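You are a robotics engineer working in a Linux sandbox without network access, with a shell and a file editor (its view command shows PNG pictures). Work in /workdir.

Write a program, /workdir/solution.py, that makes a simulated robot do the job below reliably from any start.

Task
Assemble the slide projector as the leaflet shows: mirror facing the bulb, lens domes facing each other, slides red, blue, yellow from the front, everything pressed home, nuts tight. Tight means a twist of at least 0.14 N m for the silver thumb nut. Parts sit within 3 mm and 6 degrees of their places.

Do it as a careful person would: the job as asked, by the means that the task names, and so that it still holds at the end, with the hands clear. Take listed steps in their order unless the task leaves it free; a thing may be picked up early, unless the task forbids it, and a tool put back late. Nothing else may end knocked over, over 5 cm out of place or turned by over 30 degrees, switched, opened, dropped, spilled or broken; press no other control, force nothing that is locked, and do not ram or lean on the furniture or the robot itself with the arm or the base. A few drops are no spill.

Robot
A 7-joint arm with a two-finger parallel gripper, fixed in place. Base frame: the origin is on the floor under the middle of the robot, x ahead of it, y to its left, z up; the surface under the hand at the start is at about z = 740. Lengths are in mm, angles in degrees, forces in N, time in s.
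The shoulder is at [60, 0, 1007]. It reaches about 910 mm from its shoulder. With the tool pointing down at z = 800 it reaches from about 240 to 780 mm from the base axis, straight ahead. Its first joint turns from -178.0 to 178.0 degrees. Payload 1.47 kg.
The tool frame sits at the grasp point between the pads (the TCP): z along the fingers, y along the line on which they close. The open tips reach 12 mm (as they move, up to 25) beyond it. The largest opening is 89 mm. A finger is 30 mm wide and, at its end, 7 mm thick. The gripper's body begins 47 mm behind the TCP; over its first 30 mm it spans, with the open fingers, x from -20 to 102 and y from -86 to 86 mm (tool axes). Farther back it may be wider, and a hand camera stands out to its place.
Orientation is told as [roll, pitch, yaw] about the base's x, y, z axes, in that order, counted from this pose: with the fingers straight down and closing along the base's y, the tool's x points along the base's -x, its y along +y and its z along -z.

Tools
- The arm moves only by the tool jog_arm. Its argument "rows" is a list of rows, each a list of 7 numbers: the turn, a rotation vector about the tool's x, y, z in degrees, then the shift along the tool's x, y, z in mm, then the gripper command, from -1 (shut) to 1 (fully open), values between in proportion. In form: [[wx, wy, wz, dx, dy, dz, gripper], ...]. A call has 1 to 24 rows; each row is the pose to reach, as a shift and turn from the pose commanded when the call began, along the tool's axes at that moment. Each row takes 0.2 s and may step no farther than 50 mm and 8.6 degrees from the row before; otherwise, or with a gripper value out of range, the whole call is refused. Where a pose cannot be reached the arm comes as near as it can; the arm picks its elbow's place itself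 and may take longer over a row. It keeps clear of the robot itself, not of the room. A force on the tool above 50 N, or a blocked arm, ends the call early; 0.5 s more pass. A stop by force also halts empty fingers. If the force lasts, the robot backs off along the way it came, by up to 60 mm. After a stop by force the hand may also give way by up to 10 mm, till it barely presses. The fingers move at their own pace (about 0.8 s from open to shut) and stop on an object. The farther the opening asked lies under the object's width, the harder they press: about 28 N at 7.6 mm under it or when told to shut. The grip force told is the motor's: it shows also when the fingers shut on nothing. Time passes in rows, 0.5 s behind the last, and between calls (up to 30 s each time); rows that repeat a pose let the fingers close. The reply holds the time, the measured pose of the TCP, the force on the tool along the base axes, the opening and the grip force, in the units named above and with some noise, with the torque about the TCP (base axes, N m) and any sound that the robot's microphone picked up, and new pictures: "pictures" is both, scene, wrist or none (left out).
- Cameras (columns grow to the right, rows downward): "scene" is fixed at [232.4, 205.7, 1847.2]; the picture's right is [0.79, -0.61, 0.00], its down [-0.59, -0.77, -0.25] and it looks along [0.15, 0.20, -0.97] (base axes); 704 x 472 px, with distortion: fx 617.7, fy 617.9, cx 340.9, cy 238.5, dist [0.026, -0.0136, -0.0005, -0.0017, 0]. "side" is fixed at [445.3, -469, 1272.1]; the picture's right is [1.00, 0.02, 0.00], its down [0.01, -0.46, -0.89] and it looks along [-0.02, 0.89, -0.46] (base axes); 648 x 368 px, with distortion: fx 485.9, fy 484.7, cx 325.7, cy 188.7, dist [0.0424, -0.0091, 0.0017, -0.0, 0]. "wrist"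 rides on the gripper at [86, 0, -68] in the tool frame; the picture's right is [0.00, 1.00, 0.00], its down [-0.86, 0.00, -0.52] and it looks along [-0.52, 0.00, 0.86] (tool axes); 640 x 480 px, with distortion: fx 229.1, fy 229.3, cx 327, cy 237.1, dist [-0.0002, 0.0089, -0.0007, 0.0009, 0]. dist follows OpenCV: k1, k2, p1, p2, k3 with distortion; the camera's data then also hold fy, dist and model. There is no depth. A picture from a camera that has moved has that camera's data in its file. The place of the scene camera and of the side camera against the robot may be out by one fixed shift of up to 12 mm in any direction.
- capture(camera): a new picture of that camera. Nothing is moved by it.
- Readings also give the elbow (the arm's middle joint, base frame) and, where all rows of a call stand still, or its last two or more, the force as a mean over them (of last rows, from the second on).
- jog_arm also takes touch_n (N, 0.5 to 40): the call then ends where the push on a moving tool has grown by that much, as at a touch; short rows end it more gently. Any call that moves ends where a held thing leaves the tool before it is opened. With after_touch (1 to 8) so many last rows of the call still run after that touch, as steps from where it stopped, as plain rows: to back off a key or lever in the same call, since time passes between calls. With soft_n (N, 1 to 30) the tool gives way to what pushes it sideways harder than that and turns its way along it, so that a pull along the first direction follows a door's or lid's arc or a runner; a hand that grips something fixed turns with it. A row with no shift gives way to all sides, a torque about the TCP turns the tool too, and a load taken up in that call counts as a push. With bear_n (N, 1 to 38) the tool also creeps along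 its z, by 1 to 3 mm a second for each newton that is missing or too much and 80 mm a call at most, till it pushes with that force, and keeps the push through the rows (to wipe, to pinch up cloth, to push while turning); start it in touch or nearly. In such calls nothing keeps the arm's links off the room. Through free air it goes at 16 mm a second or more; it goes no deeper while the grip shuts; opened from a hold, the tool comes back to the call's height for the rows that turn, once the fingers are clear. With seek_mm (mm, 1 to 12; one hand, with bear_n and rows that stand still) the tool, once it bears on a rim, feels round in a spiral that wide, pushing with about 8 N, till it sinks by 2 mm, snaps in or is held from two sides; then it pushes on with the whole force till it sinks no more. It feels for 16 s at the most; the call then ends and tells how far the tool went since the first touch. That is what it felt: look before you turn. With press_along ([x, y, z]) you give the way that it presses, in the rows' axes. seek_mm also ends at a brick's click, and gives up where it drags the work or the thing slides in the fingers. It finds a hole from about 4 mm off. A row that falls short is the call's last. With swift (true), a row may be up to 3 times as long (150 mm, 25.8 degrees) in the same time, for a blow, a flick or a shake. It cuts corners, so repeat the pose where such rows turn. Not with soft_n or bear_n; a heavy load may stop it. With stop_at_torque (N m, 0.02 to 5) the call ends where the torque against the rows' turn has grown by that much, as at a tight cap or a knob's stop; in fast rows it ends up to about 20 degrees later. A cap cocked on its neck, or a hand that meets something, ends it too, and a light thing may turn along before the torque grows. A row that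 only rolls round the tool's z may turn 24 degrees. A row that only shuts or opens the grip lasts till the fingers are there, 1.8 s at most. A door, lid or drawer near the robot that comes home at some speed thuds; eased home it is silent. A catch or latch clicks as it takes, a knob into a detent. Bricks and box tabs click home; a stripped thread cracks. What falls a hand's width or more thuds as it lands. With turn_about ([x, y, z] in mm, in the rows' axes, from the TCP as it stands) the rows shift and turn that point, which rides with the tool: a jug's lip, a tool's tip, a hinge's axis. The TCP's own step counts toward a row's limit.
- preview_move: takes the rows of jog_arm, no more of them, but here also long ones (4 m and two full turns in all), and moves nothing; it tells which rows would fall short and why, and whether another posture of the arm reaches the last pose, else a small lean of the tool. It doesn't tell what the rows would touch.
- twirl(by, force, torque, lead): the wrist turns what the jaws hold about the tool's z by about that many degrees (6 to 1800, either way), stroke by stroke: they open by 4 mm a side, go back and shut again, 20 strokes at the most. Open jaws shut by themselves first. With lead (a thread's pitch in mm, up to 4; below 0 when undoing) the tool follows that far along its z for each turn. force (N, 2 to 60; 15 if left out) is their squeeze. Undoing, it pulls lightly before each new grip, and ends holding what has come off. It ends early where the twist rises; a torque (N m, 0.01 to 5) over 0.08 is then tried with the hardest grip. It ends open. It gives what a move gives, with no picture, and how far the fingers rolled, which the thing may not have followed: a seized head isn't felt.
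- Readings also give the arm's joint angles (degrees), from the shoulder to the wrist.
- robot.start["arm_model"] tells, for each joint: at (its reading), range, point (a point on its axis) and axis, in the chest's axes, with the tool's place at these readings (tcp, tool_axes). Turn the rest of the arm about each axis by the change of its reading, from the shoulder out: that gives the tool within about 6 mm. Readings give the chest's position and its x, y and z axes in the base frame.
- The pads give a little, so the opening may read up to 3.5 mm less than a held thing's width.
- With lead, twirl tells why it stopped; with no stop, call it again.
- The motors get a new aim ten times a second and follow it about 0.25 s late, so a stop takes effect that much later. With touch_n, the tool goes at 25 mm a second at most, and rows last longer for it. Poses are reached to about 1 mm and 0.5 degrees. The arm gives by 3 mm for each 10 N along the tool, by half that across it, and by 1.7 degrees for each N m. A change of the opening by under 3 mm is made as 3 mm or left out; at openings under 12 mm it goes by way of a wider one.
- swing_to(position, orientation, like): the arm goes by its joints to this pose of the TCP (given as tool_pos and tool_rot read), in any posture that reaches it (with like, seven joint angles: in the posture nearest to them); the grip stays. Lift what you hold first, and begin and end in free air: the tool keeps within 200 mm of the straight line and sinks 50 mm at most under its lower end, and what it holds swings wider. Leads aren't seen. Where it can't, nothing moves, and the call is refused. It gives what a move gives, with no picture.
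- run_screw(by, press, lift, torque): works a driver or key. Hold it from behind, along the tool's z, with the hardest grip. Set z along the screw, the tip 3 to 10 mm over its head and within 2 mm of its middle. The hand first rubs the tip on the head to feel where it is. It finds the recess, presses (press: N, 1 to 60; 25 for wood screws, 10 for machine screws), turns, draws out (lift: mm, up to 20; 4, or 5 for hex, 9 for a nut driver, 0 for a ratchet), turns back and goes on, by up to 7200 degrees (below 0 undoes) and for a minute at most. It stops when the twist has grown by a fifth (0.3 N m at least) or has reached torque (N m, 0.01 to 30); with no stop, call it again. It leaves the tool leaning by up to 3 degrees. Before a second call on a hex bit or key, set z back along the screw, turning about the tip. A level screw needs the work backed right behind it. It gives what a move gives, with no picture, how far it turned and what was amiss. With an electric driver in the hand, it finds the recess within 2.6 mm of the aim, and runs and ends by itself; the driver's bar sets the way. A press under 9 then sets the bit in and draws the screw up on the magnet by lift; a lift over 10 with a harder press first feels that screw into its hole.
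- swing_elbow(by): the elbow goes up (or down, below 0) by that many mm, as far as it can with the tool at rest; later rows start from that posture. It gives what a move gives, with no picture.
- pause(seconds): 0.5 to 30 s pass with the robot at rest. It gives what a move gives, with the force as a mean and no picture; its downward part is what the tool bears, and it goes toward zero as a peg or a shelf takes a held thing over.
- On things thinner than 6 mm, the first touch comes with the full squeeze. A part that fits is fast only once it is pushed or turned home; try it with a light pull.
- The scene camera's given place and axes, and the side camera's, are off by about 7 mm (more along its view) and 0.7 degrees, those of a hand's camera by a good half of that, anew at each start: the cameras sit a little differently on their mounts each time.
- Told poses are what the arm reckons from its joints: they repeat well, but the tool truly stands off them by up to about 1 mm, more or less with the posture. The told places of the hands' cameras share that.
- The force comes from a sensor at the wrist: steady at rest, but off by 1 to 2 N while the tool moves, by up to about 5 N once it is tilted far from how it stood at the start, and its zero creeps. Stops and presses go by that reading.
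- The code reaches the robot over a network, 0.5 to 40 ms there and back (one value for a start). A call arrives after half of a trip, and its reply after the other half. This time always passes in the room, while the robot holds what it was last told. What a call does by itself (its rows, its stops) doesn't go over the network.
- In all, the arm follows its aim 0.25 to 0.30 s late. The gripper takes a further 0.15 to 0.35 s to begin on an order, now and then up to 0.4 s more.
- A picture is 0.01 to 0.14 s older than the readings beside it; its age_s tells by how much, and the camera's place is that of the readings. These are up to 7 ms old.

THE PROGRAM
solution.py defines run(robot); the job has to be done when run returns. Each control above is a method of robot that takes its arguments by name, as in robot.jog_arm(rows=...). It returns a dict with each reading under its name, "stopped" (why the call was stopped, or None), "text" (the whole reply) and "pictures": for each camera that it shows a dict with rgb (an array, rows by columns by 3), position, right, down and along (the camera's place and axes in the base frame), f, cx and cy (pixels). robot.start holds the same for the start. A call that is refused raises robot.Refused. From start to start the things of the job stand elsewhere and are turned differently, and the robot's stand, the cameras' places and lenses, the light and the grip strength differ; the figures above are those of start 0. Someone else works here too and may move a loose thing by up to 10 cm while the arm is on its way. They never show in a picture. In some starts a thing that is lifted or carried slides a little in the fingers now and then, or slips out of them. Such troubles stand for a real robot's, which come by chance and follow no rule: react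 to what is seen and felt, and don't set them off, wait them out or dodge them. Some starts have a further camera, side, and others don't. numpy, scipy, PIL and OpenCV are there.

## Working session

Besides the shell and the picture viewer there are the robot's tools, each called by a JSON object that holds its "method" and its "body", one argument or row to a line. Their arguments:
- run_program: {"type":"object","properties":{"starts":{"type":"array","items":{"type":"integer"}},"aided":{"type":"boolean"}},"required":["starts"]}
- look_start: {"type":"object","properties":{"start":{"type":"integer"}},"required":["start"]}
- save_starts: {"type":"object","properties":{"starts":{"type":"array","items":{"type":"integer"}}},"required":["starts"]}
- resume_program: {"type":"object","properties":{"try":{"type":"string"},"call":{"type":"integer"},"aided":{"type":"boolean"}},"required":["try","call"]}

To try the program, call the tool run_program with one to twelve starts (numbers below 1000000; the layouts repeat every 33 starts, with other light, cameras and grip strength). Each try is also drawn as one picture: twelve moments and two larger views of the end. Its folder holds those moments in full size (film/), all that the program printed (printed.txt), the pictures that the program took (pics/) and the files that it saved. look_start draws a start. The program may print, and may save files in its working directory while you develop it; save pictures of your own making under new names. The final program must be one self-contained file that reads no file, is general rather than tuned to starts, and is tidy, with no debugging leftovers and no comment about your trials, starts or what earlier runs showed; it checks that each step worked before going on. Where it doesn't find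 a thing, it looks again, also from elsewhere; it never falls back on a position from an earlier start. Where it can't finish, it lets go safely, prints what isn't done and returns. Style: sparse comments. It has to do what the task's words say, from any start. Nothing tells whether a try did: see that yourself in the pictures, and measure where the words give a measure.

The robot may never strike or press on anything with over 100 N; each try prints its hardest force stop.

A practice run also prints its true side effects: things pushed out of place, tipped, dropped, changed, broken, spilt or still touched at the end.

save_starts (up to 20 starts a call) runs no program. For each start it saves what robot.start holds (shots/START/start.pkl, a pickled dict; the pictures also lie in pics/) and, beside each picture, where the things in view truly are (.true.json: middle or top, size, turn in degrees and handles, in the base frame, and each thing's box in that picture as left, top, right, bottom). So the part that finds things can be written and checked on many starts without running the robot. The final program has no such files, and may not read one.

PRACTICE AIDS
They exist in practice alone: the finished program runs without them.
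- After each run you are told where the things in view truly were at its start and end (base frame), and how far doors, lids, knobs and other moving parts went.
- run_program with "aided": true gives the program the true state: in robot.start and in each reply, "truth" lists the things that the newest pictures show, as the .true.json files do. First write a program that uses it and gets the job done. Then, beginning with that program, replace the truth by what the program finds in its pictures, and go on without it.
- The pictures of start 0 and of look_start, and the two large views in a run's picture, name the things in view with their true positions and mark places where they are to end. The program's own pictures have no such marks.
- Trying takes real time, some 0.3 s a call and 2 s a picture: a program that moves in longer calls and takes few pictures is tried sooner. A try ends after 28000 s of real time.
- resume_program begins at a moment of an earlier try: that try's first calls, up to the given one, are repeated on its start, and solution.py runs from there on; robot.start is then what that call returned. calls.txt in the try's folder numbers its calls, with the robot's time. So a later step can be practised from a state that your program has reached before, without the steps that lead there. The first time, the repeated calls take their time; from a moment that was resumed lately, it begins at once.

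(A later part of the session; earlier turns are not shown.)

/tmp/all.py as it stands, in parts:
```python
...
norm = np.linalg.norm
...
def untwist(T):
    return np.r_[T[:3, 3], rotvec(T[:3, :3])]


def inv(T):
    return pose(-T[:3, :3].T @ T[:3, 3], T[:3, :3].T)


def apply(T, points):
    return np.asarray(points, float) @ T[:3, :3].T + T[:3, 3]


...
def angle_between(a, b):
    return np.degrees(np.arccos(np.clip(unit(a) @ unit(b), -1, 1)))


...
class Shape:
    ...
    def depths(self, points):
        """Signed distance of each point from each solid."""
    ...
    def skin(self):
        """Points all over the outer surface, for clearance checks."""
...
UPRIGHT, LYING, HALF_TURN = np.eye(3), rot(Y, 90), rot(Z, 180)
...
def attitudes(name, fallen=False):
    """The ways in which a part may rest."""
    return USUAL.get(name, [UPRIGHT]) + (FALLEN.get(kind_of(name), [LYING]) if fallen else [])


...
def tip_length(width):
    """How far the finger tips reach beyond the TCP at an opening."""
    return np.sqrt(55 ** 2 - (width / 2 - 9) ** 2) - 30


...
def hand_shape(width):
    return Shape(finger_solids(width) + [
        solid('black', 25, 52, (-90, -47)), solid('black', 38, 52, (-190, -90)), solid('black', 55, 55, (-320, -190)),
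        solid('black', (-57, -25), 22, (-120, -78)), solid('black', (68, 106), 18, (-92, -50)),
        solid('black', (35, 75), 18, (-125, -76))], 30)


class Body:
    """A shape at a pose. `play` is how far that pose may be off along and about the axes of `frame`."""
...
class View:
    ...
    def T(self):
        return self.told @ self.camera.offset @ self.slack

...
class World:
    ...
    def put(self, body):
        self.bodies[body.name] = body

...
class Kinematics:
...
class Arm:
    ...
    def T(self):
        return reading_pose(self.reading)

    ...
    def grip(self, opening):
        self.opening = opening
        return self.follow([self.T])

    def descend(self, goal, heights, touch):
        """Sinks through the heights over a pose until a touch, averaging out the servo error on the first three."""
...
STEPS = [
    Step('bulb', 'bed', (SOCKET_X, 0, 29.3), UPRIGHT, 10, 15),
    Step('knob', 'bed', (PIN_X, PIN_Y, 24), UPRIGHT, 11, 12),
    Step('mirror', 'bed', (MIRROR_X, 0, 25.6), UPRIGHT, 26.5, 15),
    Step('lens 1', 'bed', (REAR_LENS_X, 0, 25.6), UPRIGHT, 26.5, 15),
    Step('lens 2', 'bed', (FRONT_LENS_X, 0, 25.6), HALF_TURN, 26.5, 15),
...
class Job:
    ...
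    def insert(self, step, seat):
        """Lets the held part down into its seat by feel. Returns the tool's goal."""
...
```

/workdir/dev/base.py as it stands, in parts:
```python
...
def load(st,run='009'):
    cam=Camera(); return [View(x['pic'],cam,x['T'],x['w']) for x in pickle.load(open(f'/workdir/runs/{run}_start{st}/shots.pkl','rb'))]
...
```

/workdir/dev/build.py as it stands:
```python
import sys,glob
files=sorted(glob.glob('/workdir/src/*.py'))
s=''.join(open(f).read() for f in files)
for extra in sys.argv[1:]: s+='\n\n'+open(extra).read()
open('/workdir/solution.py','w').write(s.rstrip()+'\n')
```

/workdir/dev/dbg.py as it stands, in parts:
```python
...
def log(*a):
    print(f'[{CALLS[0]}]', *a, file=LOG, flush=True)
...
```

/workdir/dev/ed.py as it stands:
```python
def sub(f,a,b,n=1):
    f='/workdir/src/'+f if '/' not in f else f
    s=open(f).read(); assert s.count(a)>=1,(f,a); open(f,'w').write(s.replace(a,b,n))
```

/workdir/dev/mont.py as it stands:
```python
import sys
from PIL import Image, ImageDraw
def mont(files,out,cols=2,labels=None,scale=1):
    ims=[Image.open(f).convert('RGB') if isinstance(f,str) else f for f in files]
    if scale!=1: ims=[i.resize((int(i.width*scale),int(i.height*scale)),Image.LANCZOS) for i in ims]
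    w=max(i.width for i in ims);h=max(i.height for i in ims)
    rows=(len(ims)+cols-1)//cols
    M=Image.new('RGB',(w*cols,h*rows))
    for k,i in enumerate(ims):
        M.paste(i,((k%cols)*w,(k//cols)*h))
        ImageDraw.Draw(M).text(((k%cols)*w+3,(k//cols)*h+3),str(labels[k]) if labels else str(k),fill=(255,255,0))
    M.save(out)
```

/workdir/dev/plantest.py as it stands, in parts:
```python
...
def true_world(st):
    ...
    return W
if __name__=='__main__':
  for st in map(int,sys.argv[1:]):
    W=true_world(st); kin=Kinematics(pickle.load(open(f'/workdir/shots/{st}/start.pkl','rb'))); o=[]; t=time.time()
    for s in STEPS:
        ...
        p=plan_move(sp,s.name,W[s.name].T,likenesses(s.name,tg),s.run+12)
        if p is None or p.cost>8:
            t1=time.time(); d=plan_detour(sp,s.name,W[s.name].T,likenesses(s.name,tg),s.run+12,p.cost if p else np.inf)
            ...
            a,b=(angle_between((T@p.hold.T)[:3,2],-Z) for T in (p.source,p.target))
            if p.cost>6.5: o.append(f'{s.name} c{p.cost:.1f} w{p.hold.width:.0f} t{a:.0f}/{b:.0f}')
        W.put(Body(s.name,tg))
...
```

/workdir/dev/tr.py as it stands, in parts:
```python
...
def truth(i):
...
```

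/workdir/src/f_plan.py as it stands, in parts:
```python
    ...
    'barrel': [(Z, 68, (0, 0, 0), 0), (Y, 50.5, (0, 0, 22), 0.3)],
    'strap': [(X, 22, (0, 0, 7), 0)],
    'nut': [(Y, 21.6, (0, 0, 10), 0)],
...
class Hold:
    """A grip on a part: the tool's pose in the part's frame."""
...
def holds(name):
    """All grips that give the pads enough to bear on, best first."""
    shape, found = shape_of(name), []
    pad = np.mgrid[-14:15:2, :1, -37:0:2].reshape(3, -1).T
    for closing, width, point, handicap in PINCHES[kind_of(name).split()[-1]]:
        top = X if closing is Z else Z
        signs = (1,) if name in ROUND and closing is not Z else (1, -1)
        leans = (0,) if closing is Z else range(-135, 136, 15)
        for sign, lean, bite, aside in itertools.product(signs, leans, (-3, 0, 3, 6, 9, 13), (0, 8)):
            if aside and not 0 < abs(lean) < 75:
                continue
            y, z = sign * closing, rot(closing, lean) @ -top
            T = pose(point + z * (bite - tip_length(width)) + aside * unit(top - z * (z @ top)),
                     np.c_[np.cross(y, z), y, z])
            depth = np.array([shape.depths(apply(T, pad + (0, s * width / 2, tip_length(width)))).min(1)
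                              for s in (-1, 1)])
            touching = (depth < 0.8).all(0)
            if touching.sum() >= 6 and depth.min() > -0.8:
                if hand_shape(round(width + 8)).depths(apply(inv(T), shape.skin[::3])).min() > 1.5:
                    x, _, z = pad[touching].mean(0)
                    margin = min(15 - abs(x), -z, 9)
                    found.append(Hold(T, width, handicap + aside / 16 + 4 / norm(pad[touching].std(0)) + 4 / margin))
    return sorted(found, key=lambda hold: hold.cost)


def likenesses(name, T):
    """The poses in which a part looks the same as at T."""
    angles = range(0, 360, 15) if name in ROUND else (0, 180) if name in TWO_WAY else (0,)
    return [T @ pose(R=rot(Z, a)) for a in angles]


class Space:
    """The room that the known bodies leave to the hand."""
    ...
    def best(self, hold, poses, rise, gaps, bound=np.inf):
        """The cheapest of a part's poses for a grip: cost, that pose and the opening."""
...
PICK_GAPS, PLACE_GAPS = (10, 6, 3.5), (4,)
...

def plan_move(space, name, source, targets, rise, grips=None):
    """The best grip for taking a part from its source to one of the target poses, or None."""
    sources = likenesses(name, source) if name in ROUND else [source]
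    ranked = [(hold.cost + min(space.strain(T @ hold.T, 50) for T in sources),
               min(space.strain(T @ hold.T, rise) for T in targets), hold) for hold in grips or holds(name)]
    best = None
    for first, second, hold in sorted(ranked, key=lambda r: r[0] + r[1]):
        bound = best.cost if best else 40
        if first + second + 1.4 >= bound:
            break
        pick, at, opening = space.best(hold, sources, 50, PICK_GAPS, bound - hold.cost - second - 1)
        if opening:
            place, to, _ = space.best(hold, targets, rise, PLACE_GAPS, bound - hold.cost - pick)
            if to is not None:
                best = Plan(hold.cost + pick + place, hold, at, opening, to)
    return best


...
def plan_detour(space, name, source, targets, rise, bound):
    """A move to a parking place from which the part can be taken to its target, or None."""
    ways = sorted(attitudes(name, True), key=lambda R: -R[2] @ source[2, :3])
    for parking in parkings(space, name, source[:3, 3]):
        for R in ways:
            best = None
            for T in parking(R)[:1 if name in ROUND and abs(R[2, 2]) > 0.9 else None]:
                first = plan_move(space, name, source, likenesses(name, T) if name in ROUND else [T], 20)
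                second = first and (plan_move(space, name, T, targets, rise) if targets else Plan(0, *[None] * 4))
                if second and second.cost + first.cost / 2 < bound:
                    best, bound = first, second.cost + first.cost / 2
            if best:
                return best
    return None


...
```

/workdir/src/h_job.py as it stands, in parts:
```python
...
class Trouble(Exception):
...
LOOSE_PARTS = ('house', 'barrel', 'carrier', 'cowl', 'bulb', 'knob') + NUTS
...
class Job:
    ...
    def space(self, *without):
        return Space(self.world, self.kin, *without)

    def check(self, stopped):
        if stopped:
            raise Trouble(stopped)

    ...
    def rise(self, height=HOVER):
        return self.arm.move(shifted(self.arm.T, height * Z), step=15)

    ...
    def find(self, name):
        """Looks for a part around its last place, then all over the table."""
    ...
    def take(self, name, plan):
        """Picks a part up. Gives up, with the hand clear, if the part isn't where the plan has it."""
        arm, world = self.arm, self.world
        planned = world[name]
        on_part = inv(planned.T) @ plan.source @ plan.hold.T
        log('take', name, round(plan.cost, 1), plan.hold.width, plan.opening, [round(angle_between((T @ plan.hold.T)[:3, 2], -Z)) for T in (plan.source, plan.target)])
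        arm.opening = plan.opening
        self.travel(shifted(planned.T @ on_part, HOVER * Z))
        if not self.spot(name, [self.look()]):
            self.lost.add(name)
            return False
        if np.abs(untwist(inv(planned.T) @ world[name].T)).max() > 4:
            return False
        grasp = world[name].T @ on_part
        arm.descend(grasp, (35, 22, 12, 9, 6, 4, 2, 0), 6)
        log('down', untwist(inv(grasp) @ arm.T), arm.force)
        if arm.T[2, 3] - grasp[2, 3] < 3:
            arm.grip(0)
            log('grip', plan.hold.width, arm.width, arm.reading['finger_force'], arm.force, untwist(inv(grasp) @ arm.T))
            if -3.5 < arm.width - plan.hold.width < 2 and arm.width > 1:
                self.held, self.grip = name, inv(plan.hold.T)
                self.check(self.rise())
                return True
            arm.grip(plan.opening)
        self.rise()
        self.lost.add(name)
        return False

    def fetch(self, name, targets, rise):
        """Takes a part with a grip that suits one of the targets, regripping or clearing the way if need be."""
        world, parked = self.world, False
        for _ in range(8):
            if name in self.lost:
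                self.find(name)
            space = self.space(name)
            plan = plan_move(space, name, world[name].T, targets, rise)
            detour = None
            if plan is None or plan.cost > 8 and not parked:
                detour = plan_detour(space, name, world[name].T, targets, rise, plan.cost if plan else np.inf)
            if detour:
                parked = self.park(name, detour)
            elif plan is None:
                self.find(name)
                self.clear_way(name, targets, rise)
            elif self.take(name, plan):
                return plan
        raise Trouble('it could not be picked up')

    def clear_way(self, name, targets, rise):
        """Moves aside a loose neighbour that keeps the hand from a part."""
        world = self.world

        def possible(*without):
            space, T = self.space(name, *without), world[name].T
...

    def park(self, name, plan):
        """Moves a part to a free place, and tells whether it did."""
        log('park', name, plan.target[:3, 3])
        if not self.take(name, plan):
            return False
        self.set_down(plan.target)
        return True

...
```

{"method": "run_program", "body": {
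  "starts": [1]
}}

```text
start 1: the program ran to its end; ended at 2338 s after 1062 calls; force stops 0; side effects: none; picture: runs/014_start1/film.png
truly, at the start (base frame, mm): projector bed middle [346.0, 476.0, 788.0], turned 61.0 degrees; black-framed mirror middle [57.0, 642.0, 779.0], turned -47.0 degrees; condenser lens middle [25.0, 676.0, 779.0], turned -47.0 degrees; condenser lens middle [93.0, 603.0, 779.0], turned -47.0 degrees; green heat filter middle [125.0, 569.0, 779.0], turned -47.0 degrees; red lamp house middle [109.0, 818.0, 796.0], turned -67.0 degrees; cream slide carrier middle [587.0, 329.0, 770.0], turned -48.0 degrees; red glass slide middle [511.0, 212.0, 774.0], turned -48.0 degrees; blue glass slide middle [538.0, 182.0, 774.0], turned -48.0 degrees; yellow glass slide middle [484.0, 241.0, 774.0], turned -48.0 degrees; black lens barrel middle [771.0, 358.0, 764.0], turned 177.0 degrees; brass strap middle [611.0, 222.0, 761.0], turned -48.0 degrees; projector bulb middle [157.0, 535.0, 780.0], turned -47.0 degrees; black chimney cowl middle [126.0, 486.0, 756.0], turned 161.0 degrees; cream tilt knob middle [795.0, 223.0, 758.0], turned 106.0 degrees; silver thumb nut middle [578.0, 131.0, 755.0], turned -48.0 degrees
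truly, at the end (base frame, mm): projector bed middle [346.0, 475.0, 788.0], turned 61.0 degrees; black-framed mirror middle [278.0, 354.0, 796.0], turned 61.0 degrees; condenser lens middle [313.0, 418.0, 796.0], turned 61.0 degrees; condenser lens middle [338.0, 462.0, 796.0], turned -119.0 degrees; green heat filter middle [326.0, 440.0, 796.0], turned -119.0 degrees; red lamp house middle [309.0, 410.0, 808.0], turned 61.0 degrees; cream slide carrier middle [587.0, 329.0, 770.0], turned -48.0 degrees; red glass slide middle [511.0, 212.0, 774.0], turned -48.0 degrees; blue glass slide middle [538.0, 182.0, 774.0], turned -48.0 degrees; yellow glass slide middle [484.0, 241.0, 774.0], turned -48.0 degrees; black lens barrel middle [396.0, 565.0, 795.0], turned 61.0 degrees; brass strap middle [613.0, 218.0, 761.0], turned -45.0 degrees; projector bulb middle [295.0, 385.0, 798.0], turned -75.0 degrees; black chimney cowl middle [295.0, 385.0, 856.0], turned 161.0 degrees; cream tilt knob middle [457.0, 573.0, 773.0], turned 142.0 degrees; silver thumb nut middle [578.0, 131.0, 755.0], turned -48.0 degrees
Stopped: strap: it could not be picked up
Not done: strap, nut 1, nut 2, carrier, red slide, blue slide, yellow slide
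```

```bash
cd /workdir; grep -v 'travel' runs/014_start1/log.txt | cut -c1-200 | head -190
```

```text
[21] fixtures {'leaflet': 0.28, 'optics board': 0.58, 'slides board': 0.57, 'bed': 0.56, 'house': 0.74, 'mirror': 0.73, 'lens 1': 0.69, 'lens 2': 0.57, 'filter': 0.62, 'red slide': 0.66, 'blue slide':
[21] found house [2.41 0.72] [108.02 817.18 795.59] 5.4
[21] found barrel [0.7  0.45] [769.62 359.17 764.98] 89.5
[21] found carrier [0.95 0.56] [586.18 329.43 770.44] 0.1
[21] found cowl [1.4  0.63] [125.58 486.12 755.63] 17.1
[21] found bulb [0.97 0.56] [156.6  534.09 779.49] 0.7
[21] found knob [1.06 0.65] [793.39 224.67 756.93] 3.8
[21] found nut 1 [0.27 0.66] [577.76 131.94 755.17] 0.2
[21] found nut 2 [0.13 0.65] [613.63  93.01 755.13] 0.1
[21] camera [ 0.53  1.29 -0.63  0.33  0.27  0.22]
[21] == bulb
[21] take bulb 2.4 23.4 43.4 [1, 0]
[23] spot bulb [ 0.54 -0.07  0.01 -0.27 -0.17 -0.06] [1.16 0.54]
[27] down [-0.04  0.44  0.48  0.13 -0.09  0.1 ] [ 0.  -0.1  0.3]
[28] grip 23.4 24.3 28.0 [-0.2 -0.1  0.2] [0.16 0.44 0.28 0.13 0.01 0.1 ]
[31] in hand [-0.51 -0.02 -0.25  0.14  0.47 -0.  ] [0.52 0.19 0.16 0.31 0.35 0.31 0.32]
[31] aim [-0.02 -0.26  0.1  -0.01 -0.02 -0.  ] 0.53 525
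[35] depth [-0.13 -0.09 -0.37] [-0.2 -0.2  0.5]
[35] depth [-0.13 -0.09 -0.37] [-0.2 -0.2  0.5]
[36] pressed [ 0.07  0.41 -0.77] [-3.3 -5.4 13.3]
[38] PULL [-0.2  0.   2.1] [ 0.  -0.4  0. ]
[42] TWIST 40 None [0.01 0.01 0.  ] [-0.23  0.31 -0.27]
[44] TWIST -80 None [-0.01 -0.02  0.  ] [-0.13  0.31 -0.37]
[45] TWIST 40 None [ 0.05  0.05 -0.01] [-0.13  0.21 -0.37]
[48] verify [-0.08  0.09  0.17 -1.02  0.21 -0.  ] 0.63
[48] == knob
[48] take knob 5.7 27.5 47.5 [11, 15]
[50] spot knob [ 1.19 -1.23  0.    0.04 -0.05 -0.14] [1.66 0.53]
[54] down [-0.05 -0.45 -0.16  0.24  0.02  0.22] [0.2 0.  0.2]
[55] grip 27.5 28.1 28.2 [-0.2  0.1  0. ] [ 0.15 -0.22 -0.33  0.16 -0.08  0.12]
[58] in hand [ 0.17  0.    0.33  0.   -0.59  0.  ] [0.62 0.33 0.19 0.27 0.48 0.59 0.44]
[58] aim [-0.06 -0.05 -0.    0.    0.    0.  ] 0.22 169
[62] depth [0.13 0.19 8.86] [-0.4 -0.1  0.4]
[63]    >> stopped in row 6: it sank and bears again, or is held from two sides; the commanded pose is now the measured one ['the tool went since the first touch: [0.2, -2.3, -0.5]']
[63] depth [ 0.93 -1.91 -0.24] [-0.7  0.1  0.7]
[64] pressed [ 0.83 -1.61 -0.54] [-4.8 -5.7 11.3]
[73] press 20 [0.17 0.62 0.53] [-5.8 -7.1 20.7]
[74] press 30 [0.07 0.72 0.43] [ -9.2 -12.   30.2]
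[75]    >> None ['heard: snap']
[75] press 38 [-0.13  0.92 -0.87] [-11.8 -15.7  37.3]
[76] top -0.7730838111036746
[78] verify [ 0.5  -1.17  0.08  0.09 -0.33 -0.  ] 0.61
[78] == mirror
[78] take mirror 3.0 55.8 75.8 [0, 0]
[80] spot mirror [ 0.08 -0.15 -0.11 -0.11 -0.11 -0.16] [1.27 0.78]
[84] down [-0.13 -0.43  0.31 -0.02 -0.2   0.1 ] [ 0.2 -0.1  0.1]
[85] grip 55.8 55.9 28.3 [-0.1  0.1  0.2] [-0.47 -0.2   0.11  0.08  0.1   0.1 ]
[88] in hand [-0.16  0.06  1.95 -0.09 -0.   -0.01] [0.81 0.74 0.37 0.3  0.66 0.39 0.08]
[88] aim [-0.72  0.3   0.    0.   -0.01 -0.02] 0.49 470
[92] depth [ 0.02 -0.06  1.41] [ 0.1 -0.2  1. ]
[92] depth [ 0.02 -0.06  1.41] [ 0.1 -0.2  1. ]
[93] pressed [0.32 0.44 1.31] [-3.5 -6.1 15.9]
[95] PULL [0.1 0.  1.9] [-0.3  0.5 -0.4]
[101] verify [-0.22 -0.61  0.41 -0.08  0.22 -0.22] 0.51
[101] == lens 1
[101] take lens 1 3.0 55.8 75.8 [0, 0]
[103] spot lens 1 [ 0.23 -0.03 -0.07 -0.08  0.18 -0.26] [2.29 0.73]
[107] down [-0.05 -0.49 -0.58  0.15  0.05  0.12] [0.  0.1 0.3]
[108] grip 55.8 55.9 27.4 [-0.7 -0.7  2.4] [-0.33 -0.33 -0.78  0.05 -0.35  0.02]
[111] in hand [ 0.63  0.05  0.45 -0.09 -0.18 -0.1 ] [0.76 0.61 0.16 0.3  0.64 0.64 0.18]
[111] aim [-0.25 -0.    0.02 -0.01  0.   -0.01] 0.53 608
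[115] depth [-0.03 -0.21  0.47] [-0.1  0.   0.6]
[115] depth [-0.03 -0.21  0.47] [-0.1  0.   0.6]
[116] pressed [0.27 0.29 0.37] [-3.9 -5.8 14.2]
[118] PULL [-0.2  0.1  2.7] [-0.3 -0.2 -0.4]
[124] verify [-0.41 -0.18 -0.11 -0.92  0.5   0.28] 0.71
[124] == lens 2
[124] take lens 2 2.4 55.8 75.8 [0, 0]
[126] spot lens 2 [ 0.19 -0.36  0.02  0.26  0.19 -0.41] [2.11 0.71]
[130] down [0.06 0.13 0.56 0.02 0.05 0.1 ] [0.  0.2 0.1]
[131] grip 55.8 55.9 27.7 [-0.1  0.1  0.2] [0.13 0.06 0.36 0.02 0.05 0.1 ]
[134] in hand [-0.02  0.08  4.69 -0.01  0.07 -0.1 ] [0.44 0.72 0.7  0.2  0.24 0.44 0.35]
[134] aim [ 0.38 -0.18 -0.04  0.01  0.   -0.02] 0.51 522
[138] depth [-0.01 -0.27 23.95] [-0.3 -0.4 -0.6]
[139]    >> stopped in row 6: it sank and bears again, or is held from two sides; the commanded pose is now the measured one ['the tool went since the first touch: [-0.4, -0.6, -0.3]']
[139] depth [-0.61 -0.57  0.05] [ 0.  -0.1  0.6]
[140] pressed [-0.51 -0.27 -0.05] [-4.4 -6.6 14.6]
[142] PULL [0.2 0.3 2.5] [-0.1 -0.2  0.3]
[148] verify [-0.5  -0.35 -0.2  -0.55  0.07  0.06] 0.68
[148] == filter
[148] take filter 2.4 55.8 75.8 [0, 0]
[150] spot filter [ 0.07 -0.39 -0.03 -0.   -0.03 -0.02] [2.13 0.65]
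[154] down [-0.09 -0.05 -0.2   0.01 -0.04  0.01] [0.4 0.  0.3]
[155] grip 55.8 55.9 28.0 [0.3 0.1 0.5] [-0.09  0.09 -0.1   0.01 -0.04  0.01]
[158] in hand [-0.19  0.12  0.15 -0.05 -0.26 -0.04] [0.67 0.28 0.19 0.12 0.54 0.4  0.24]
[158] aim [-0.45  0.1   0.    0.    0.01 -0.  ] 0.55 352
[162] depth [ 0.07 -0.25  0.49] [-0.2 -0.2  0.7]
[162] depth [ 0.07 -0.25  0.49] [-0.2 -0.2  0.7]
[163] pressed [0.07 0.25 0.29] [-3.7 -6.4 13.7]
[165] PULL [-0.1  0.   2.7] [ 0.3 -0.1 -0.1]
[171] verify [ 0.1   0.19  0.03 -0.2   0.08 -0.21] 0.74
[171] == house
[171] take house 8.8 76.5 88.8 [25, 30]
[174] spot house [ 0.42 -0.32 -0.28 -0.06 -0.16 -0.04] [0.19 0.69]
[178] down [0.67 0.1  0.59 0.07 0.09 0.01] [ 0.1 -0.2  0.1]
[179] grip 76.5 76.4 28.0 [0.1 0.2 0.3] [ 0.41 -0.11 -0.16  0.07 -0.01  0.01]
[183] in hand [-0.46  0.13 -0.04 -0.2   0.12  0.06] [0.66 0.44 0.2  0.04 0.17 0.15 0.12]
[183] aim [ 0.57  0.05  0.01 -0.    0.   -0.  ] 0.53 193
[187] depth [ 0.19 -0.05  0.8 ] [ 0.  -0.2 -2.5]
[187] depth [ 0.19 -0.05  0.8 ] [ 0.  -0.2 -2.5]
[188] pressed [0.39 0.65 0.6 ] [-2.3 -3.5 12.2]
[190] PULL [-0.3 -0.3  2.2] [ 0.2  0.2 -2.1]
[196] verify [ 0.67  0.71  0.39 -0.04  0.14 -0.04] 0.64
[196] == cowl
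[196] take cowl 3.0 41 61 [3, 15]
[198] spot cowl [ 0.3  -0.23  0.02  0.06  0.02  0.65] [1.44 0.6 ]
[202] down [ 0.07 -0.24 -0.    0.1   0.06  0.05] [0.2 0.1 0.3]
[203] grip 41 40.8 27.7 [0.3 0.1 0.5] [ 0.2  -0.16 -0.19  0.1   0.06  0.05]
[206] in hand [-0.03  0.03  0.24 -0.03  0.33  0.  ] [0.48 0.18 0.18 0.25 0.18 0.2  0.05]
[206] aim [ 0.62  0.    0.15 -0.   -0.02 -0.08] 0.82 129
[210] depth [0.12 0.71 0.41] [ 0.  -0.3  0.8]
[210] depth [0.12 0.71 0.41] [ 0.  -0.3  0.8]
[211] pressed [0.12 0.71 0.11] [-2.  -3.7 12.2]
[220]    >> None ['heard: snap']
[220] press 20 [ 0.2   0.42 -0.41] [-4.7 -7.7 19.3]
[221] top -0.3137859447216442
[223] verify [ 0.13  0.52 -0.31  0.01 -0.06 -0.  ] 0.7
[223] == barrel
[223] park barrel [519.9 439.9 764.9]
[223] take barrel 5.6 50.5 62.5 [33, 15]
[225] spot barrel [ 0.92 -0.52  0.02  0.06  1.03  0.02] [0.75 0.54]
[229] down [ 0.11 -0.56 -0.24  0.2   0.33 -0.09] [0.6 0.6 0.1]
[230] grip 50.5 50.8 27.1 [-0.1  0.   2.4] [ 0.61 -0.64 -0.2   0.1  -0.01  0.11]
[231]    >> stopped in row 4: the held thing left the tool; the commanded pose is now the measured one []
[231] TROUBLE stopped in row 4: the held thing left the tool; the commanded pose is now the measured one
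[237] find barrel [0.71 0.41] [762.36 333.68 764.85] [-1.    0.    0.01]
[243] spot barrel [-0.02 -0.04 -0.01 -0.04  0.39  0.  ] [0.68 0.44]
[243] park barrel [519.9 439.9 764.9]
[243] take barrel 3.7 50.5 70.5 [14, 15]
[245] spot barrel [-0.56 -0.4   0.12 -0.2   1.76  0.13] [0.71 0.58]
[249] down [ 0.17 -0.28  0.23  0.17  0.04  0.14] [ 0.3 -0.1 -0.1]
[250] grip 50.5 50.5 27.2 [0.4 0.2 0. ] [ 0.17 -0.28  0.23  0.23  0.04 -0.15]
[253] in hand [-1.02  0.04  0.63 -0.06 -3.93  0.08] [0.49 0.38 0.22 0.03 0.23 0.14 0.08]
[259] take barrel 2.2 68 88 [0, 0]
[261] spot barrel [ 4.38 -0.51  0.16 -0.01  0.99  0.63] [0.96 0.45]
[261] take barrel 2.2 68 88 [1, 0]
[263] spot barrel [-0.35  0.18  0.23 -0.01  0.97 -0.2 ] [0.92 0.5 ]
[267] down [-0.28 -0.11  0.68  0.04 -0.1  -0.16] [0.1 0.1 0. ]
[268] grip 68 68.0 27.5 [ 0.4 -0.2  0.2] [ 0.02  0.49  0.66  0.14 -0.1  -0.16]
[271] in hand [ 1.73 -0.18 -0.78  0.08  0.61  0.  ] [0.48 0.22 0.04 0.39 0.38 0.37 0.36]
[271] aim [-0.3  -0.68 -0.02  0.02 -0.01 -0.  ] 0.48 322
[275] depth [ 0.55  0.35 -0.03] [0.3 0.2 0. ]
[275] depth [ 0.55  0.35 -0.03] [0.3 0.2 0. ]
[276] pressed [ 0.65  0.65 -0.13] [-3.5 -4.8 11.2]
[278] PULL [-0.1 -0.2  3.4] [-0.5 -1.   0.3]
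[284] verify [ 0.27  0.76 -0.34  0.01 -0.    0.01] 0.56
[284] == strap
[284] take strap 6.3 22 42 [0, 0]
[286] spot strap [ 0.14 -0.21  0.01 -0.03  0.    0.01] [2.04 0.65]
[290] down [ 0.29  0.08  0.23  0.12 -0.04  0.3 ] [0.3 0.1 0. ]
[291] grip 22 0.0 20.9 [0.4 0.1 0. ] [ 0.15  0.08 -0.17  0.12 -0.04  0.  ]
[297] find strap [2.07 0.62] [609.58 222.32 760.26] [ 0.08 -0.02  1.  ]
[303] spot strap [ 0.01 -0.1   0.02 -0.18 -0.06 -0.03] [2.17 0.56]
[303] take strap 6.4 22 42 [2, 0]
[305] spot strap [ 0.03 -0.31  0.04 -0.15  0.18 -0.06] [2.01 0.69]
[309] down [ 0.32  0.03  0.64  0.04 -0.25 -0.01] [0.4 0.  0.2]
[310] grip 22 0.0 22.6 [0.5 0.4 1.8] [ 0.74 -0.16 -0.46 -0.26 -0.15 -0.01]
[317] find strap [2.09 0.62] [609.51 222.37 760.04] [-0.08  0.01  1.  ]
[323] spot strap [ 0.1  -0.22  0.01 -0.18 -0.   -0.02] [2.13 0.55]
[323] take strap 6.4 22 42 [1, 0]
[325] spot strap [ 0.03 -0.16  0.07 -0.29  0.3   0.1 ] [2.13 0.69]
[329] down [-0.14 -0.12 -0.11 -0.19  0.18  0.18] [0.5 0.  0.1]
[330] grip 22 0.0 21.8 [0.6 0.2 0.1] [-0.2  -0.05 -0.51 -0.19  0.18  0.18]
[336] find strap [2.09 0.62] [609.75 221.8  760.23] [-0.09  0.02  1.  ]
[342] spot strap [ 0.12 -0.    0.   -0.13  0.01 -0.04] [2.13 0.53]
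[342] take strap 6.4 22 42 [2, 0]
[344] spot strap [-0.17 -0.19  0.05 -0.23  0.23 -0.35] [2.05 0.7 ]
[348] down [ 0.14 -0.13 -0.06 -0.06 -0.13  0.12] [0.8 0.1 0.3]
[349] grip 22 0.0 20.5 [ 1.6 -0.7  1.7] [ 0.1   0.5  -0.67 -0.16 -0.13  0.12]
[355] find strap [2.07 0.61] [610.12 221.75 759.4 ] [ 0.07 -0.01  1.  ]
[361] spot strap [-0.04 -0.05  0.06 -0.12 -0.07  0.01] [2.14 0.55]
[361] take strap 6.4 22 42 [1, 0]
[363] spot strap [ 0.02 -0.39  0.08 -0.29  0.29 -0.15] [2.08 0.7 ]
[367] down [ 0.67  0.07 -0.47 -0.08 -0.08  0.27] [0.5 0.  0.3]
[368] grip 22 0.0 22.6 [ 0.5  0.  -0.3] [ 0.53 -0.06 -0.47 -0.08 -0.08  0.07]
[375] find strap [2.08 0.61] [610.2  221.91 760.21] [-0.08  0.01  1.  ]
[381] spot strap [-0.05 -0.15  0.02 -0.09 -0.03 -0.06] [2.17 0.55]
[381] take strap 6.4 22 42 [2, 0]
[383] spot strap [-0.15 -0.24  0.04 -0.22  0.15  0.09] [2.06 0.69]
[387] down [-0.5  -0.13 -0.1   0.02  0.15 -0.18] [ 0.3  0.  -0.5]
[388] grip 22 0.0 23.4 [ 0.8 -0.3  0.8] [-0.5  -0.14 -0.4  -0.08  0.15 -0.18]
[395] find strap [2.07 0.63] [610.15 221.78 760.2 ] [ 0.08 -0.01  1.  ]
[401] spot strap [ 0.08 -0.09  0.   -0.11 -0.01 -0.06] [2.16 0.55]
[401] take strap 6.4 22 42 [2, 0]
[403] spot strap [ 0.01 -0.31  0.08 -0.45  0.5  -0.04] [2.12 0.67]
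[407] down [-0.56 -0.14 -0.39 -0.    0.2  -0.13] [0.3 0.  0. ]
[408] grip 22 0.0 23.2 [ 0.3 -0.1  0.8] [-0.06 -0.09 -0.39 -0.11 -0.   -0.13]
[415] find strap [2.05 0.61] [610.3  221.85 760.02] [ 0.08 -0.01  1.  ]
[421] spot strap [-0.09 -0.15  0.03 -0.1  -0.03 -0.05] [2.15 0.54]
[421] take strap 6.4 22 42 [1, 0]
```

```bash
cd /workdir; python3 - <<'E'
exec(open('/workdir/dev/ed.py').read())
sub('f_plan.py',"'strap': [(X, 22, (0, 0, 7), 0)],","'strap': [(X, 22, (0, y, 5), abs(y) / 60) for y in (-28, 0, 28)],")
sub('f_plan.py','''            depth = np.array([shape.depths(apply(T, pad + (0, s * width / 2, tip_length(width)))).min(1)
                              for s in (-1, 1)])
            touching = (depth < 0.8).all(0)
            if touching.sum() >= 6 and depth.min() > -0.8:
                if hand_shape(round(width + 8)).depths(apply(inv(T), shape.skin[::3])).min() > 1.5:
                    x, _, z = pad[touching].mean(0)
                    margin = min(15 - abs(x), -z, 9)
                    found.append(Hold(T, width, handicap + aside / 16 + 4 / norm(pad[touching].std(0)) + 4 / margin))
''','''            sunk = [apply(T, pad + (0, s * (width / 2 - 1), tip_length(width))) for s in (-1, 1)]
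            depth = np.array([shape.depths(points).min(1) for points in sunk])
            touching = pad[(depth < 0).all(0)]
            if len(touching) < 6 or depth.min() < -1.8:
                continue
            x, _, z = touching.mean(0)
            margin = min(15 - abs(x), -z, 9)
            if margin >= 2 and hand_shape(round(width + 8)).depths(apply(inv(T), shape.skin[::3])).min() > 1.5:
                found.append(Hold(T, width, handicap + aside / 16 + 4 / norm(touching.std(0)) + 4 / margin))
''')
sub('f_plan.py',"def plan_move(space, name, source, targets, rise, grips=None):","def plan_move(space, name, source, targets, rise):")
sub('f_plan.py',"for hold in grips or holds(name)]","for hold in holds(name)]")
sub('f_plan.py',"""    ways = sorted(attitudes(name, True), key=lambda R: -R[2] @ source[2, :3])
""","""    ways = [LYING] if name == 'bulb' else sorted(attitudes(name, True), key=lambda R: -R[2] @ source[2, :3])
""")
s=open('/workdir/src/h_job.py').read()
a=s.index("        grasp = world[name].T @ on_part"); b=s.index("    def park(")
s=s[:a]+'''        grasp = world[name].T @ on_part
        arm.descend(grasp, (35, 22, 12, 9, 6, 4, 2, 0), 6)
        log('down', untwist(inv(grasp) @ arm.T), arm.force)
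        blocked = arm.T[2, 3] - grasp[2, 3] > 2.5
        if not blocked:
            arm.grip(0)
            log('grip', plan.hold.width, arm.width, arm.reading['finger_force'], arm.force, untwist(inv(grasp) @ arm.T))
            if -3.5 < arm.width - plan.hold.width < 2 and arm.width > 1:
                self.held, self.grip = name, inv(plan.hold.T)
                self.check(self.rise())
                return True
            arm.grip(plan.opening)
        self.rise()
        plan.hold.cost += 1.5
        if blocked:
            self.lost.update([name] + self.neighbours(name))
        return False

    def neighbours(self, name):
        """The loose parts near a part, nearest first."""
        world = self.world
        gaps = {other: norm(world[other].middle - world[name].middle) - world[other].shape.reach
                for other in LOOSE_PARTS if other != name and other not in self.done}
        return [other for other in sorted(gaps, key=gaps.get) if gaps[other] < 110]

    def fetch(self, name, targets, rise):
        """Takes a part with a grip that suits one of the targets, regripping or clearing the way if need be."""
        world, parked = self.world, False

        def direct(*without):
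            return plan_move(self.space(name, *without), name, world[name].T, targets, rise)

        def detour(bound, *without):
            return plan_detour(self.space(name, *without), name, world[name].T, targets, rise, bound)

        def clear_way(helps):
            for other in self.neighbours(name):
                aside = helps(other) and plan_detour(self.space(other), other, world[other].T, [], 0, np.inf)
                if aside:
                    self.park(other, aside)
                    return True
            return False

        for _ in range(8):
            while self.lost:
                self.find(min(self.lost))
            plan = direct()
            if plan is None and clear_way(direct):
                continue
            cost = plan.cost if plan else np.inf
            first_leg = cost > (40 if parked else 12) and detour(cost)
            if first_leg:
                parked = self.park(name, first_leg)
            elif plan is None:
                if not clear_way(lambda other: detour(cost, other)):
                    self.lost.add(name)
            elif self.take(name, plan):
                return plan
        raise Trouble('it could not be picked up')

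'''+s[b:]
open('/workdir/src/h_job.py','w').write(s)
sub('/workdir/dev/plantest.py',"p.cost>8","p.cost>12")
sub('/workdir/dev/plantest.py',"p.cost>6.5","p.cost>7.5")
E
cat > /tmp/s.py <<'E'
exec(open('/workdir/dev/plantest.py').read().split("if __name__")[0])
for st in (1,16):
    W=true_world(st); kin=Kinematics(pickle.load(open(f'/workdir/shots/{st}/start.pkl','rb')))
    for s in STEPS:
        sp=Space(W,kin,s.name); tg=W[s.host].T@s.seat
        p=plan_move(sp,s.name,W[s.name].T,likenesses(s.name,tg),s.run+12)
        h=p.hold; print(s.name,len(holds(s.name)),round(p.cost,1),round(h.cost,1),h.width,'tip',apply(h.T,(0,0,tip_length(h.width))).round(1),round(angle_between(h.T[:3,2],-Z)),p.opening)
        W.put(Body(s.name,tg))
E
python3 /tmp/s.py
```

```text
bulb 312 2.4 1.0 23.4 tip [ 0.  0. 29.] 0 43.4
knob 133 4.8 1.9 27.5 tip [-1.6  0.   7.2] 15 47.5
mirror 618 3.0 1.1 55.8 tip [ 0.  0. 37.] 0 75.8
lens 1 406 3.1 1.1 55.8 tip [ 0.  0. 37.] 0 75.8
lens 2 406 2.5 1.1 55.8 tip [ 0.  0. 37.] 0 75.8
filter 618 2.5 1.1 55.8 tip [ 0.  0. 37.] 0 75.8
house 1190 8.6 3.3 76.5 tip [25.  0. 62.] 30 88.8
cowl 141 3.0 1.3 41 tip [ 0.  0. -1.] 0 61
barrel 168 10.5 2.1 50.5 tip [ 0.  0. 22.] 90 70.5
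strap 848 5.3 2.1 22 tip [ 0.  27.2  2.1] 15 42
nut 1 118 3.8 2.4 21.6 tip [0. 0. 4.] 0 41.6
nut 2 118 3.8 2.4 21.6 tip [0. 0. 4.] 0 41.6
carrier 594 2.4 1.0 73.6 tip [ 0.  0. 21.] 0 88.8
red slide 568 2.3 0.8 3 tip [ 0.  0. 31.] 0 23
blue slide 568 2.3 0.8 3 tip [ 0.  0. 31.] 0 23
yellow slide 568 2.3 0.8 3 tip [ 0.  0. 31.] 0 23
bulb 312 2.4 1.0 23.4 tip [ 0.  0. 29.] 0 43.4
knob 133 2.9 1.5 27.5 tip [0. 0. 4.] 0 47.5
mirror 618 2.5 1.1 55.8 tip [ 0.  0. 37.] 0 75.8
lens 1 406 2.5 1.1 55.8 tip [ 0.  0. 37.] 0 75.8
lens 2 406 2.5 1.1 55.8 tip [ 0.  0. 37.] 0 75.8
filter 618 2.5 1.1 55.8 tip [ 0.  0. 37.] 0 75.8
house 1190 4.5 0.8 76.5 tip [-6.4  0.  49.4] 15 88.8
cowl 141 3.0 1.6 41 tip [0. 0. 3.] 0 61
barrel 168 2.2 0.8 68 tip [-13.   0.   0.] 90 88
strap 848 5.1 2.1 22 tip [ 0.  27.2  2.1] 15 42
nut 1 118 3.8 2.4 21.6 tip [0. 0. 4.] 0 41.6
nut 2 118 3.8 2.4 21.6 tip [0. 0. 4.] 0 41.6
carrier 594 2.4 1.0 73.6 tip [ 0.  0. 21.] 0 88.8
red slide 568 2.2 0.8 3 tip [ 0.  0. 31.] 0 23
blue slide 568 2.2 0.8 3 tip [ 0.  0. 31.] 0 23
yellow slide 568 2.2 0.8 3 tip [ 0.  0. 31.] 0 23
```

```bash
cd /workdir; python3 - <<'E'
exec(open('/workdir/dev/ed.py').read())
sub('f_plan.py','''            touching = pad[(depth < 0).all(0)]
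            if len(touching) < 6 or depth.min() < -1.8:
''','''            touching = pad[(depth < widest + 0.15).all(0)]
            if len(touching) < 3 or depth.min() < widest - 0.8:
''')
sub('f_plan.py','''        top = X if closing is Z else Z
''','''        top = X if closing is Z else Z
        widest = shape.depths((point + closing * (width / 2 - 1))[None]).min()
''')
sub('f_plan.py',"4 / norm(touching.std(0)) + 4 / margin))","3 / norm(touching.std(0)) + 6 / margin))")
sub('f_plan.py',"margin >= 2 and","margin > 2.5 and")
E
python3 /tmp/s.py | head -16; python3 dev/build.py dev/dbg.py;  export OMP_NUM_THREADS=1 OPENBLAS_NUM_THREADS=1; (timeout 500 python3 dev/plantest.py $(seq 0 2 32) > /tmp/1.txt 2>&1 & timeout 500 python3 dev/plantest.py $(seq 1 2 32) > /tmp/2.txt 2>&1; wait); cat /tmp/1.txt /tmp/2.txt | sed 's/np.float64//g' | grep -v 's $'
```

```text
bulb 282 2.5 1.1 23.4 tip [ 0.  0. 29.] 0 43.4
knob 116 4.8 1.9 27.5 tip [-1.6  0.   7.2] 15 47.5
mirror 578 3.1 1.1 55.8 tip [ 0.  0. 37.] 0 75.8
lens 1 366 3.2 1.1 55.8 tip [ 0.  0. 37.] 0 75.8
lens 2 366 2.5 1.1 55.8 tip [ 0.  0. 37.] 0 75.8
filter 578 2.5 1.1 55.8 tip [ 0.  0. 37.] 0 75.8
house 980 8.8 3.5 76.5 tip [25.  0. 62.] 30 88.8
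cowl 108 3.1 1.4 41 tip [ 0.  0. -1.] 0 61
0 35s HOUSE direct None detour ((12.9), 34, [28, 30]) 3s, CARRIER direct None detour None 0s
2 15s LENS 1 direct None detour ((5.5), 7.8, [15, 15]) 4s, HOUSE direct None detour ((8.9), 76.5, [30, 30]) 4s, barrel c8.6 w68 t45/0, CARRIER direct None detour None 0s
4 9s CARRIER direct None detour None 0s
6 8s bulb c10.9 w23 t30/60, CARRIER direct None detour None 0s
8 8s CARRIER direct None detour None 0s
10 7s house c8.9 w34 t15/15, CARRIER direct None detour None 0s
12 8s bulb c9.5 w23 t45/45, CARRIER direct None detour None 0s
14 8s CARRIER direct None detour None 0s
16 8s CARRIER direct None detour None 0s
18 8s CARRIER direct None detour None 0s
20 7s bulb c10.5 w23 t30/60, knob c7.6 w28 t20/45, CARRIER direct None detour None 0s
22 8s CARRIER direct None detour None 0s
24 11s HOUSE direct 16.1 detour ((10.4), 34, [30, 30]) 4s, CARRIER direct None detour None 0s
26 56s BULB direct 15.3 detour ((5.5), 23.4, [0, 0]) 48s, house c10.8 w34 t30/30, CARRIER direct None detour None 0s
28 8s CARRIER direct None detour None 0s
30 8s bulb c10.6 w23 t30/60, CARRIER direct None detour None 0s
32 8s CARRIER direct None detour None 0s
1 38s house c8.8 w76 t27/30, BARREL direct None detour ((3.9), 50.5, [21, 15]) 10s, CARRIER direct None detour None 0s
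3 7s house c7.9 w34 t15/15, CARRIER direct None detour None 0s
5 8s CARRIER direct None detour None 0s
7 18s knob c7.7 w28 t30/30, house c8.2 w76 t27/30, BARREL direct None detour ((11.7), 50.5, [47, 45]) 11s, CARRIER direct None detour None 0s
9 9s CARRIER direct None detour None 0s
11 7s bulb c10.5 w23 t30/60, house c11.3 w34 t30/30, cowl c7.7 w41 t30/30, CARRIER direct None detour None 0s
13 170s BULB direct None detour None 162s, CARRIER direct None detour None 0s
15 7s CARRIER direct None detour None 0s
17 7s CARRIER direct None detour None 0s
19 7s bulb c10.6 w23 t45/45, CARRIER direct None detour None 0s
21 6s CARRIER direct None detour None 0s
23 7s CARRIER direct None detour None 0s
25 8s CARRIER direct None detour None 0s
27 10s HOUSE direct None detour ((8.7), 76.5, [29, 30]) 4s, CARRIER direct None detour None 0s
29 7s CARRIER direct None detour None 0s
31 7s bulb c10.4 w23 t30/60, CARRIER direct None detour None 0sTraceback (most recent call last):
  File "/tmp/s.py", line 7, in <module>
    h=p.hold; print(s.name,len(holds(s.name)),round(p.cost,1),round(h.cost,1),h.width,'tip',apply(h.T,(0,0,tip_length(h.width))).round(1),round(angle_between(h.T[:3,2],-Z)),p.opening)
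      ^^^^^^
AttributeError: 'NoneType' object has no attribute 'hold'
```

```bash
cd /workdir; python3 - <<'E'
exec(open('/workdir/dev/ed.py').read())
sub('f_plan.py',"widest = shape.depths((point + closing * (width / 2 - 1))[None]).min()","widest = shape.depths(point + closing * (width / 2 - 1) + np.outer((-3.5, 0, 3.5), np.cross(closing, top))).min()")
E
cat > /tmp/s2.py <<'E'
exec(open('/workdir/dev/plantest.py').read().split("if __name__")[0])
print(len(holds('carrier')))
st=13
W=true_world(st); kin=Kinematics(pickle.load(open(f'/workdir/shots/{st}/start.pkl','rb')))
b=W['bulb']; print(apply(inv(W['optics board'].T),b.middle), (inv(W['optics board'].T)@b.T)[:3,2], [x for x in truth(st) if 'bulb' in x['name']])
sp=Space(W,kin,'bulb')
for n in LOOSE_PARTS: print(n,norm(W[n].middle-b.middle))
r=[]
for h in holds('bulb'):
    c,T,o=sp.best(h,likenesses('bulb',b.T),50,PICK_GAPS)
    if o: r.append((round(c+h.cost,1),o,apply(h.T,(0,0,tip_length(h.width))).round(1).tolist(),round(angle_between(h.T[:3,2],-Z))))
print(sorted(r)[:10])
E
python3 /tmp/s2.py; python3 - <<'E'
from PIL import Image
import glob,pickle
d=pickle.load(open('/workdir/runs/009_start13/shots.pkl','rb'))
import sys; sys.path.insert(0,'/workdir/dev')
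from mont import mont
mont([Image.fromarray(x['pic']['rgb']) for x in d[1:5]],'/tmp/m.png',2)
E
```

```text
176
[ 79.82 -99.28  21.  ] [ 0. -1.  0.] [{'name': 'projector bulb', 'centre': [70.0, 483.0, 761.0], 'size': [24.0, 24.0, 58.0], 'yaw': -138.0, 'tilt': 90, 'foot_top_z': [749.0, 773.0], 'box': [238, 353, 258, 387]}]
house 294.22817383565877
barrel 652.4821836648109
carrier 530.7033069427775
cowl 103.60501918343532
bulb 0.0
knob 729.9191736075989
nut 1 631.1877692097653
nut 2 683.3221450318111
[]
```

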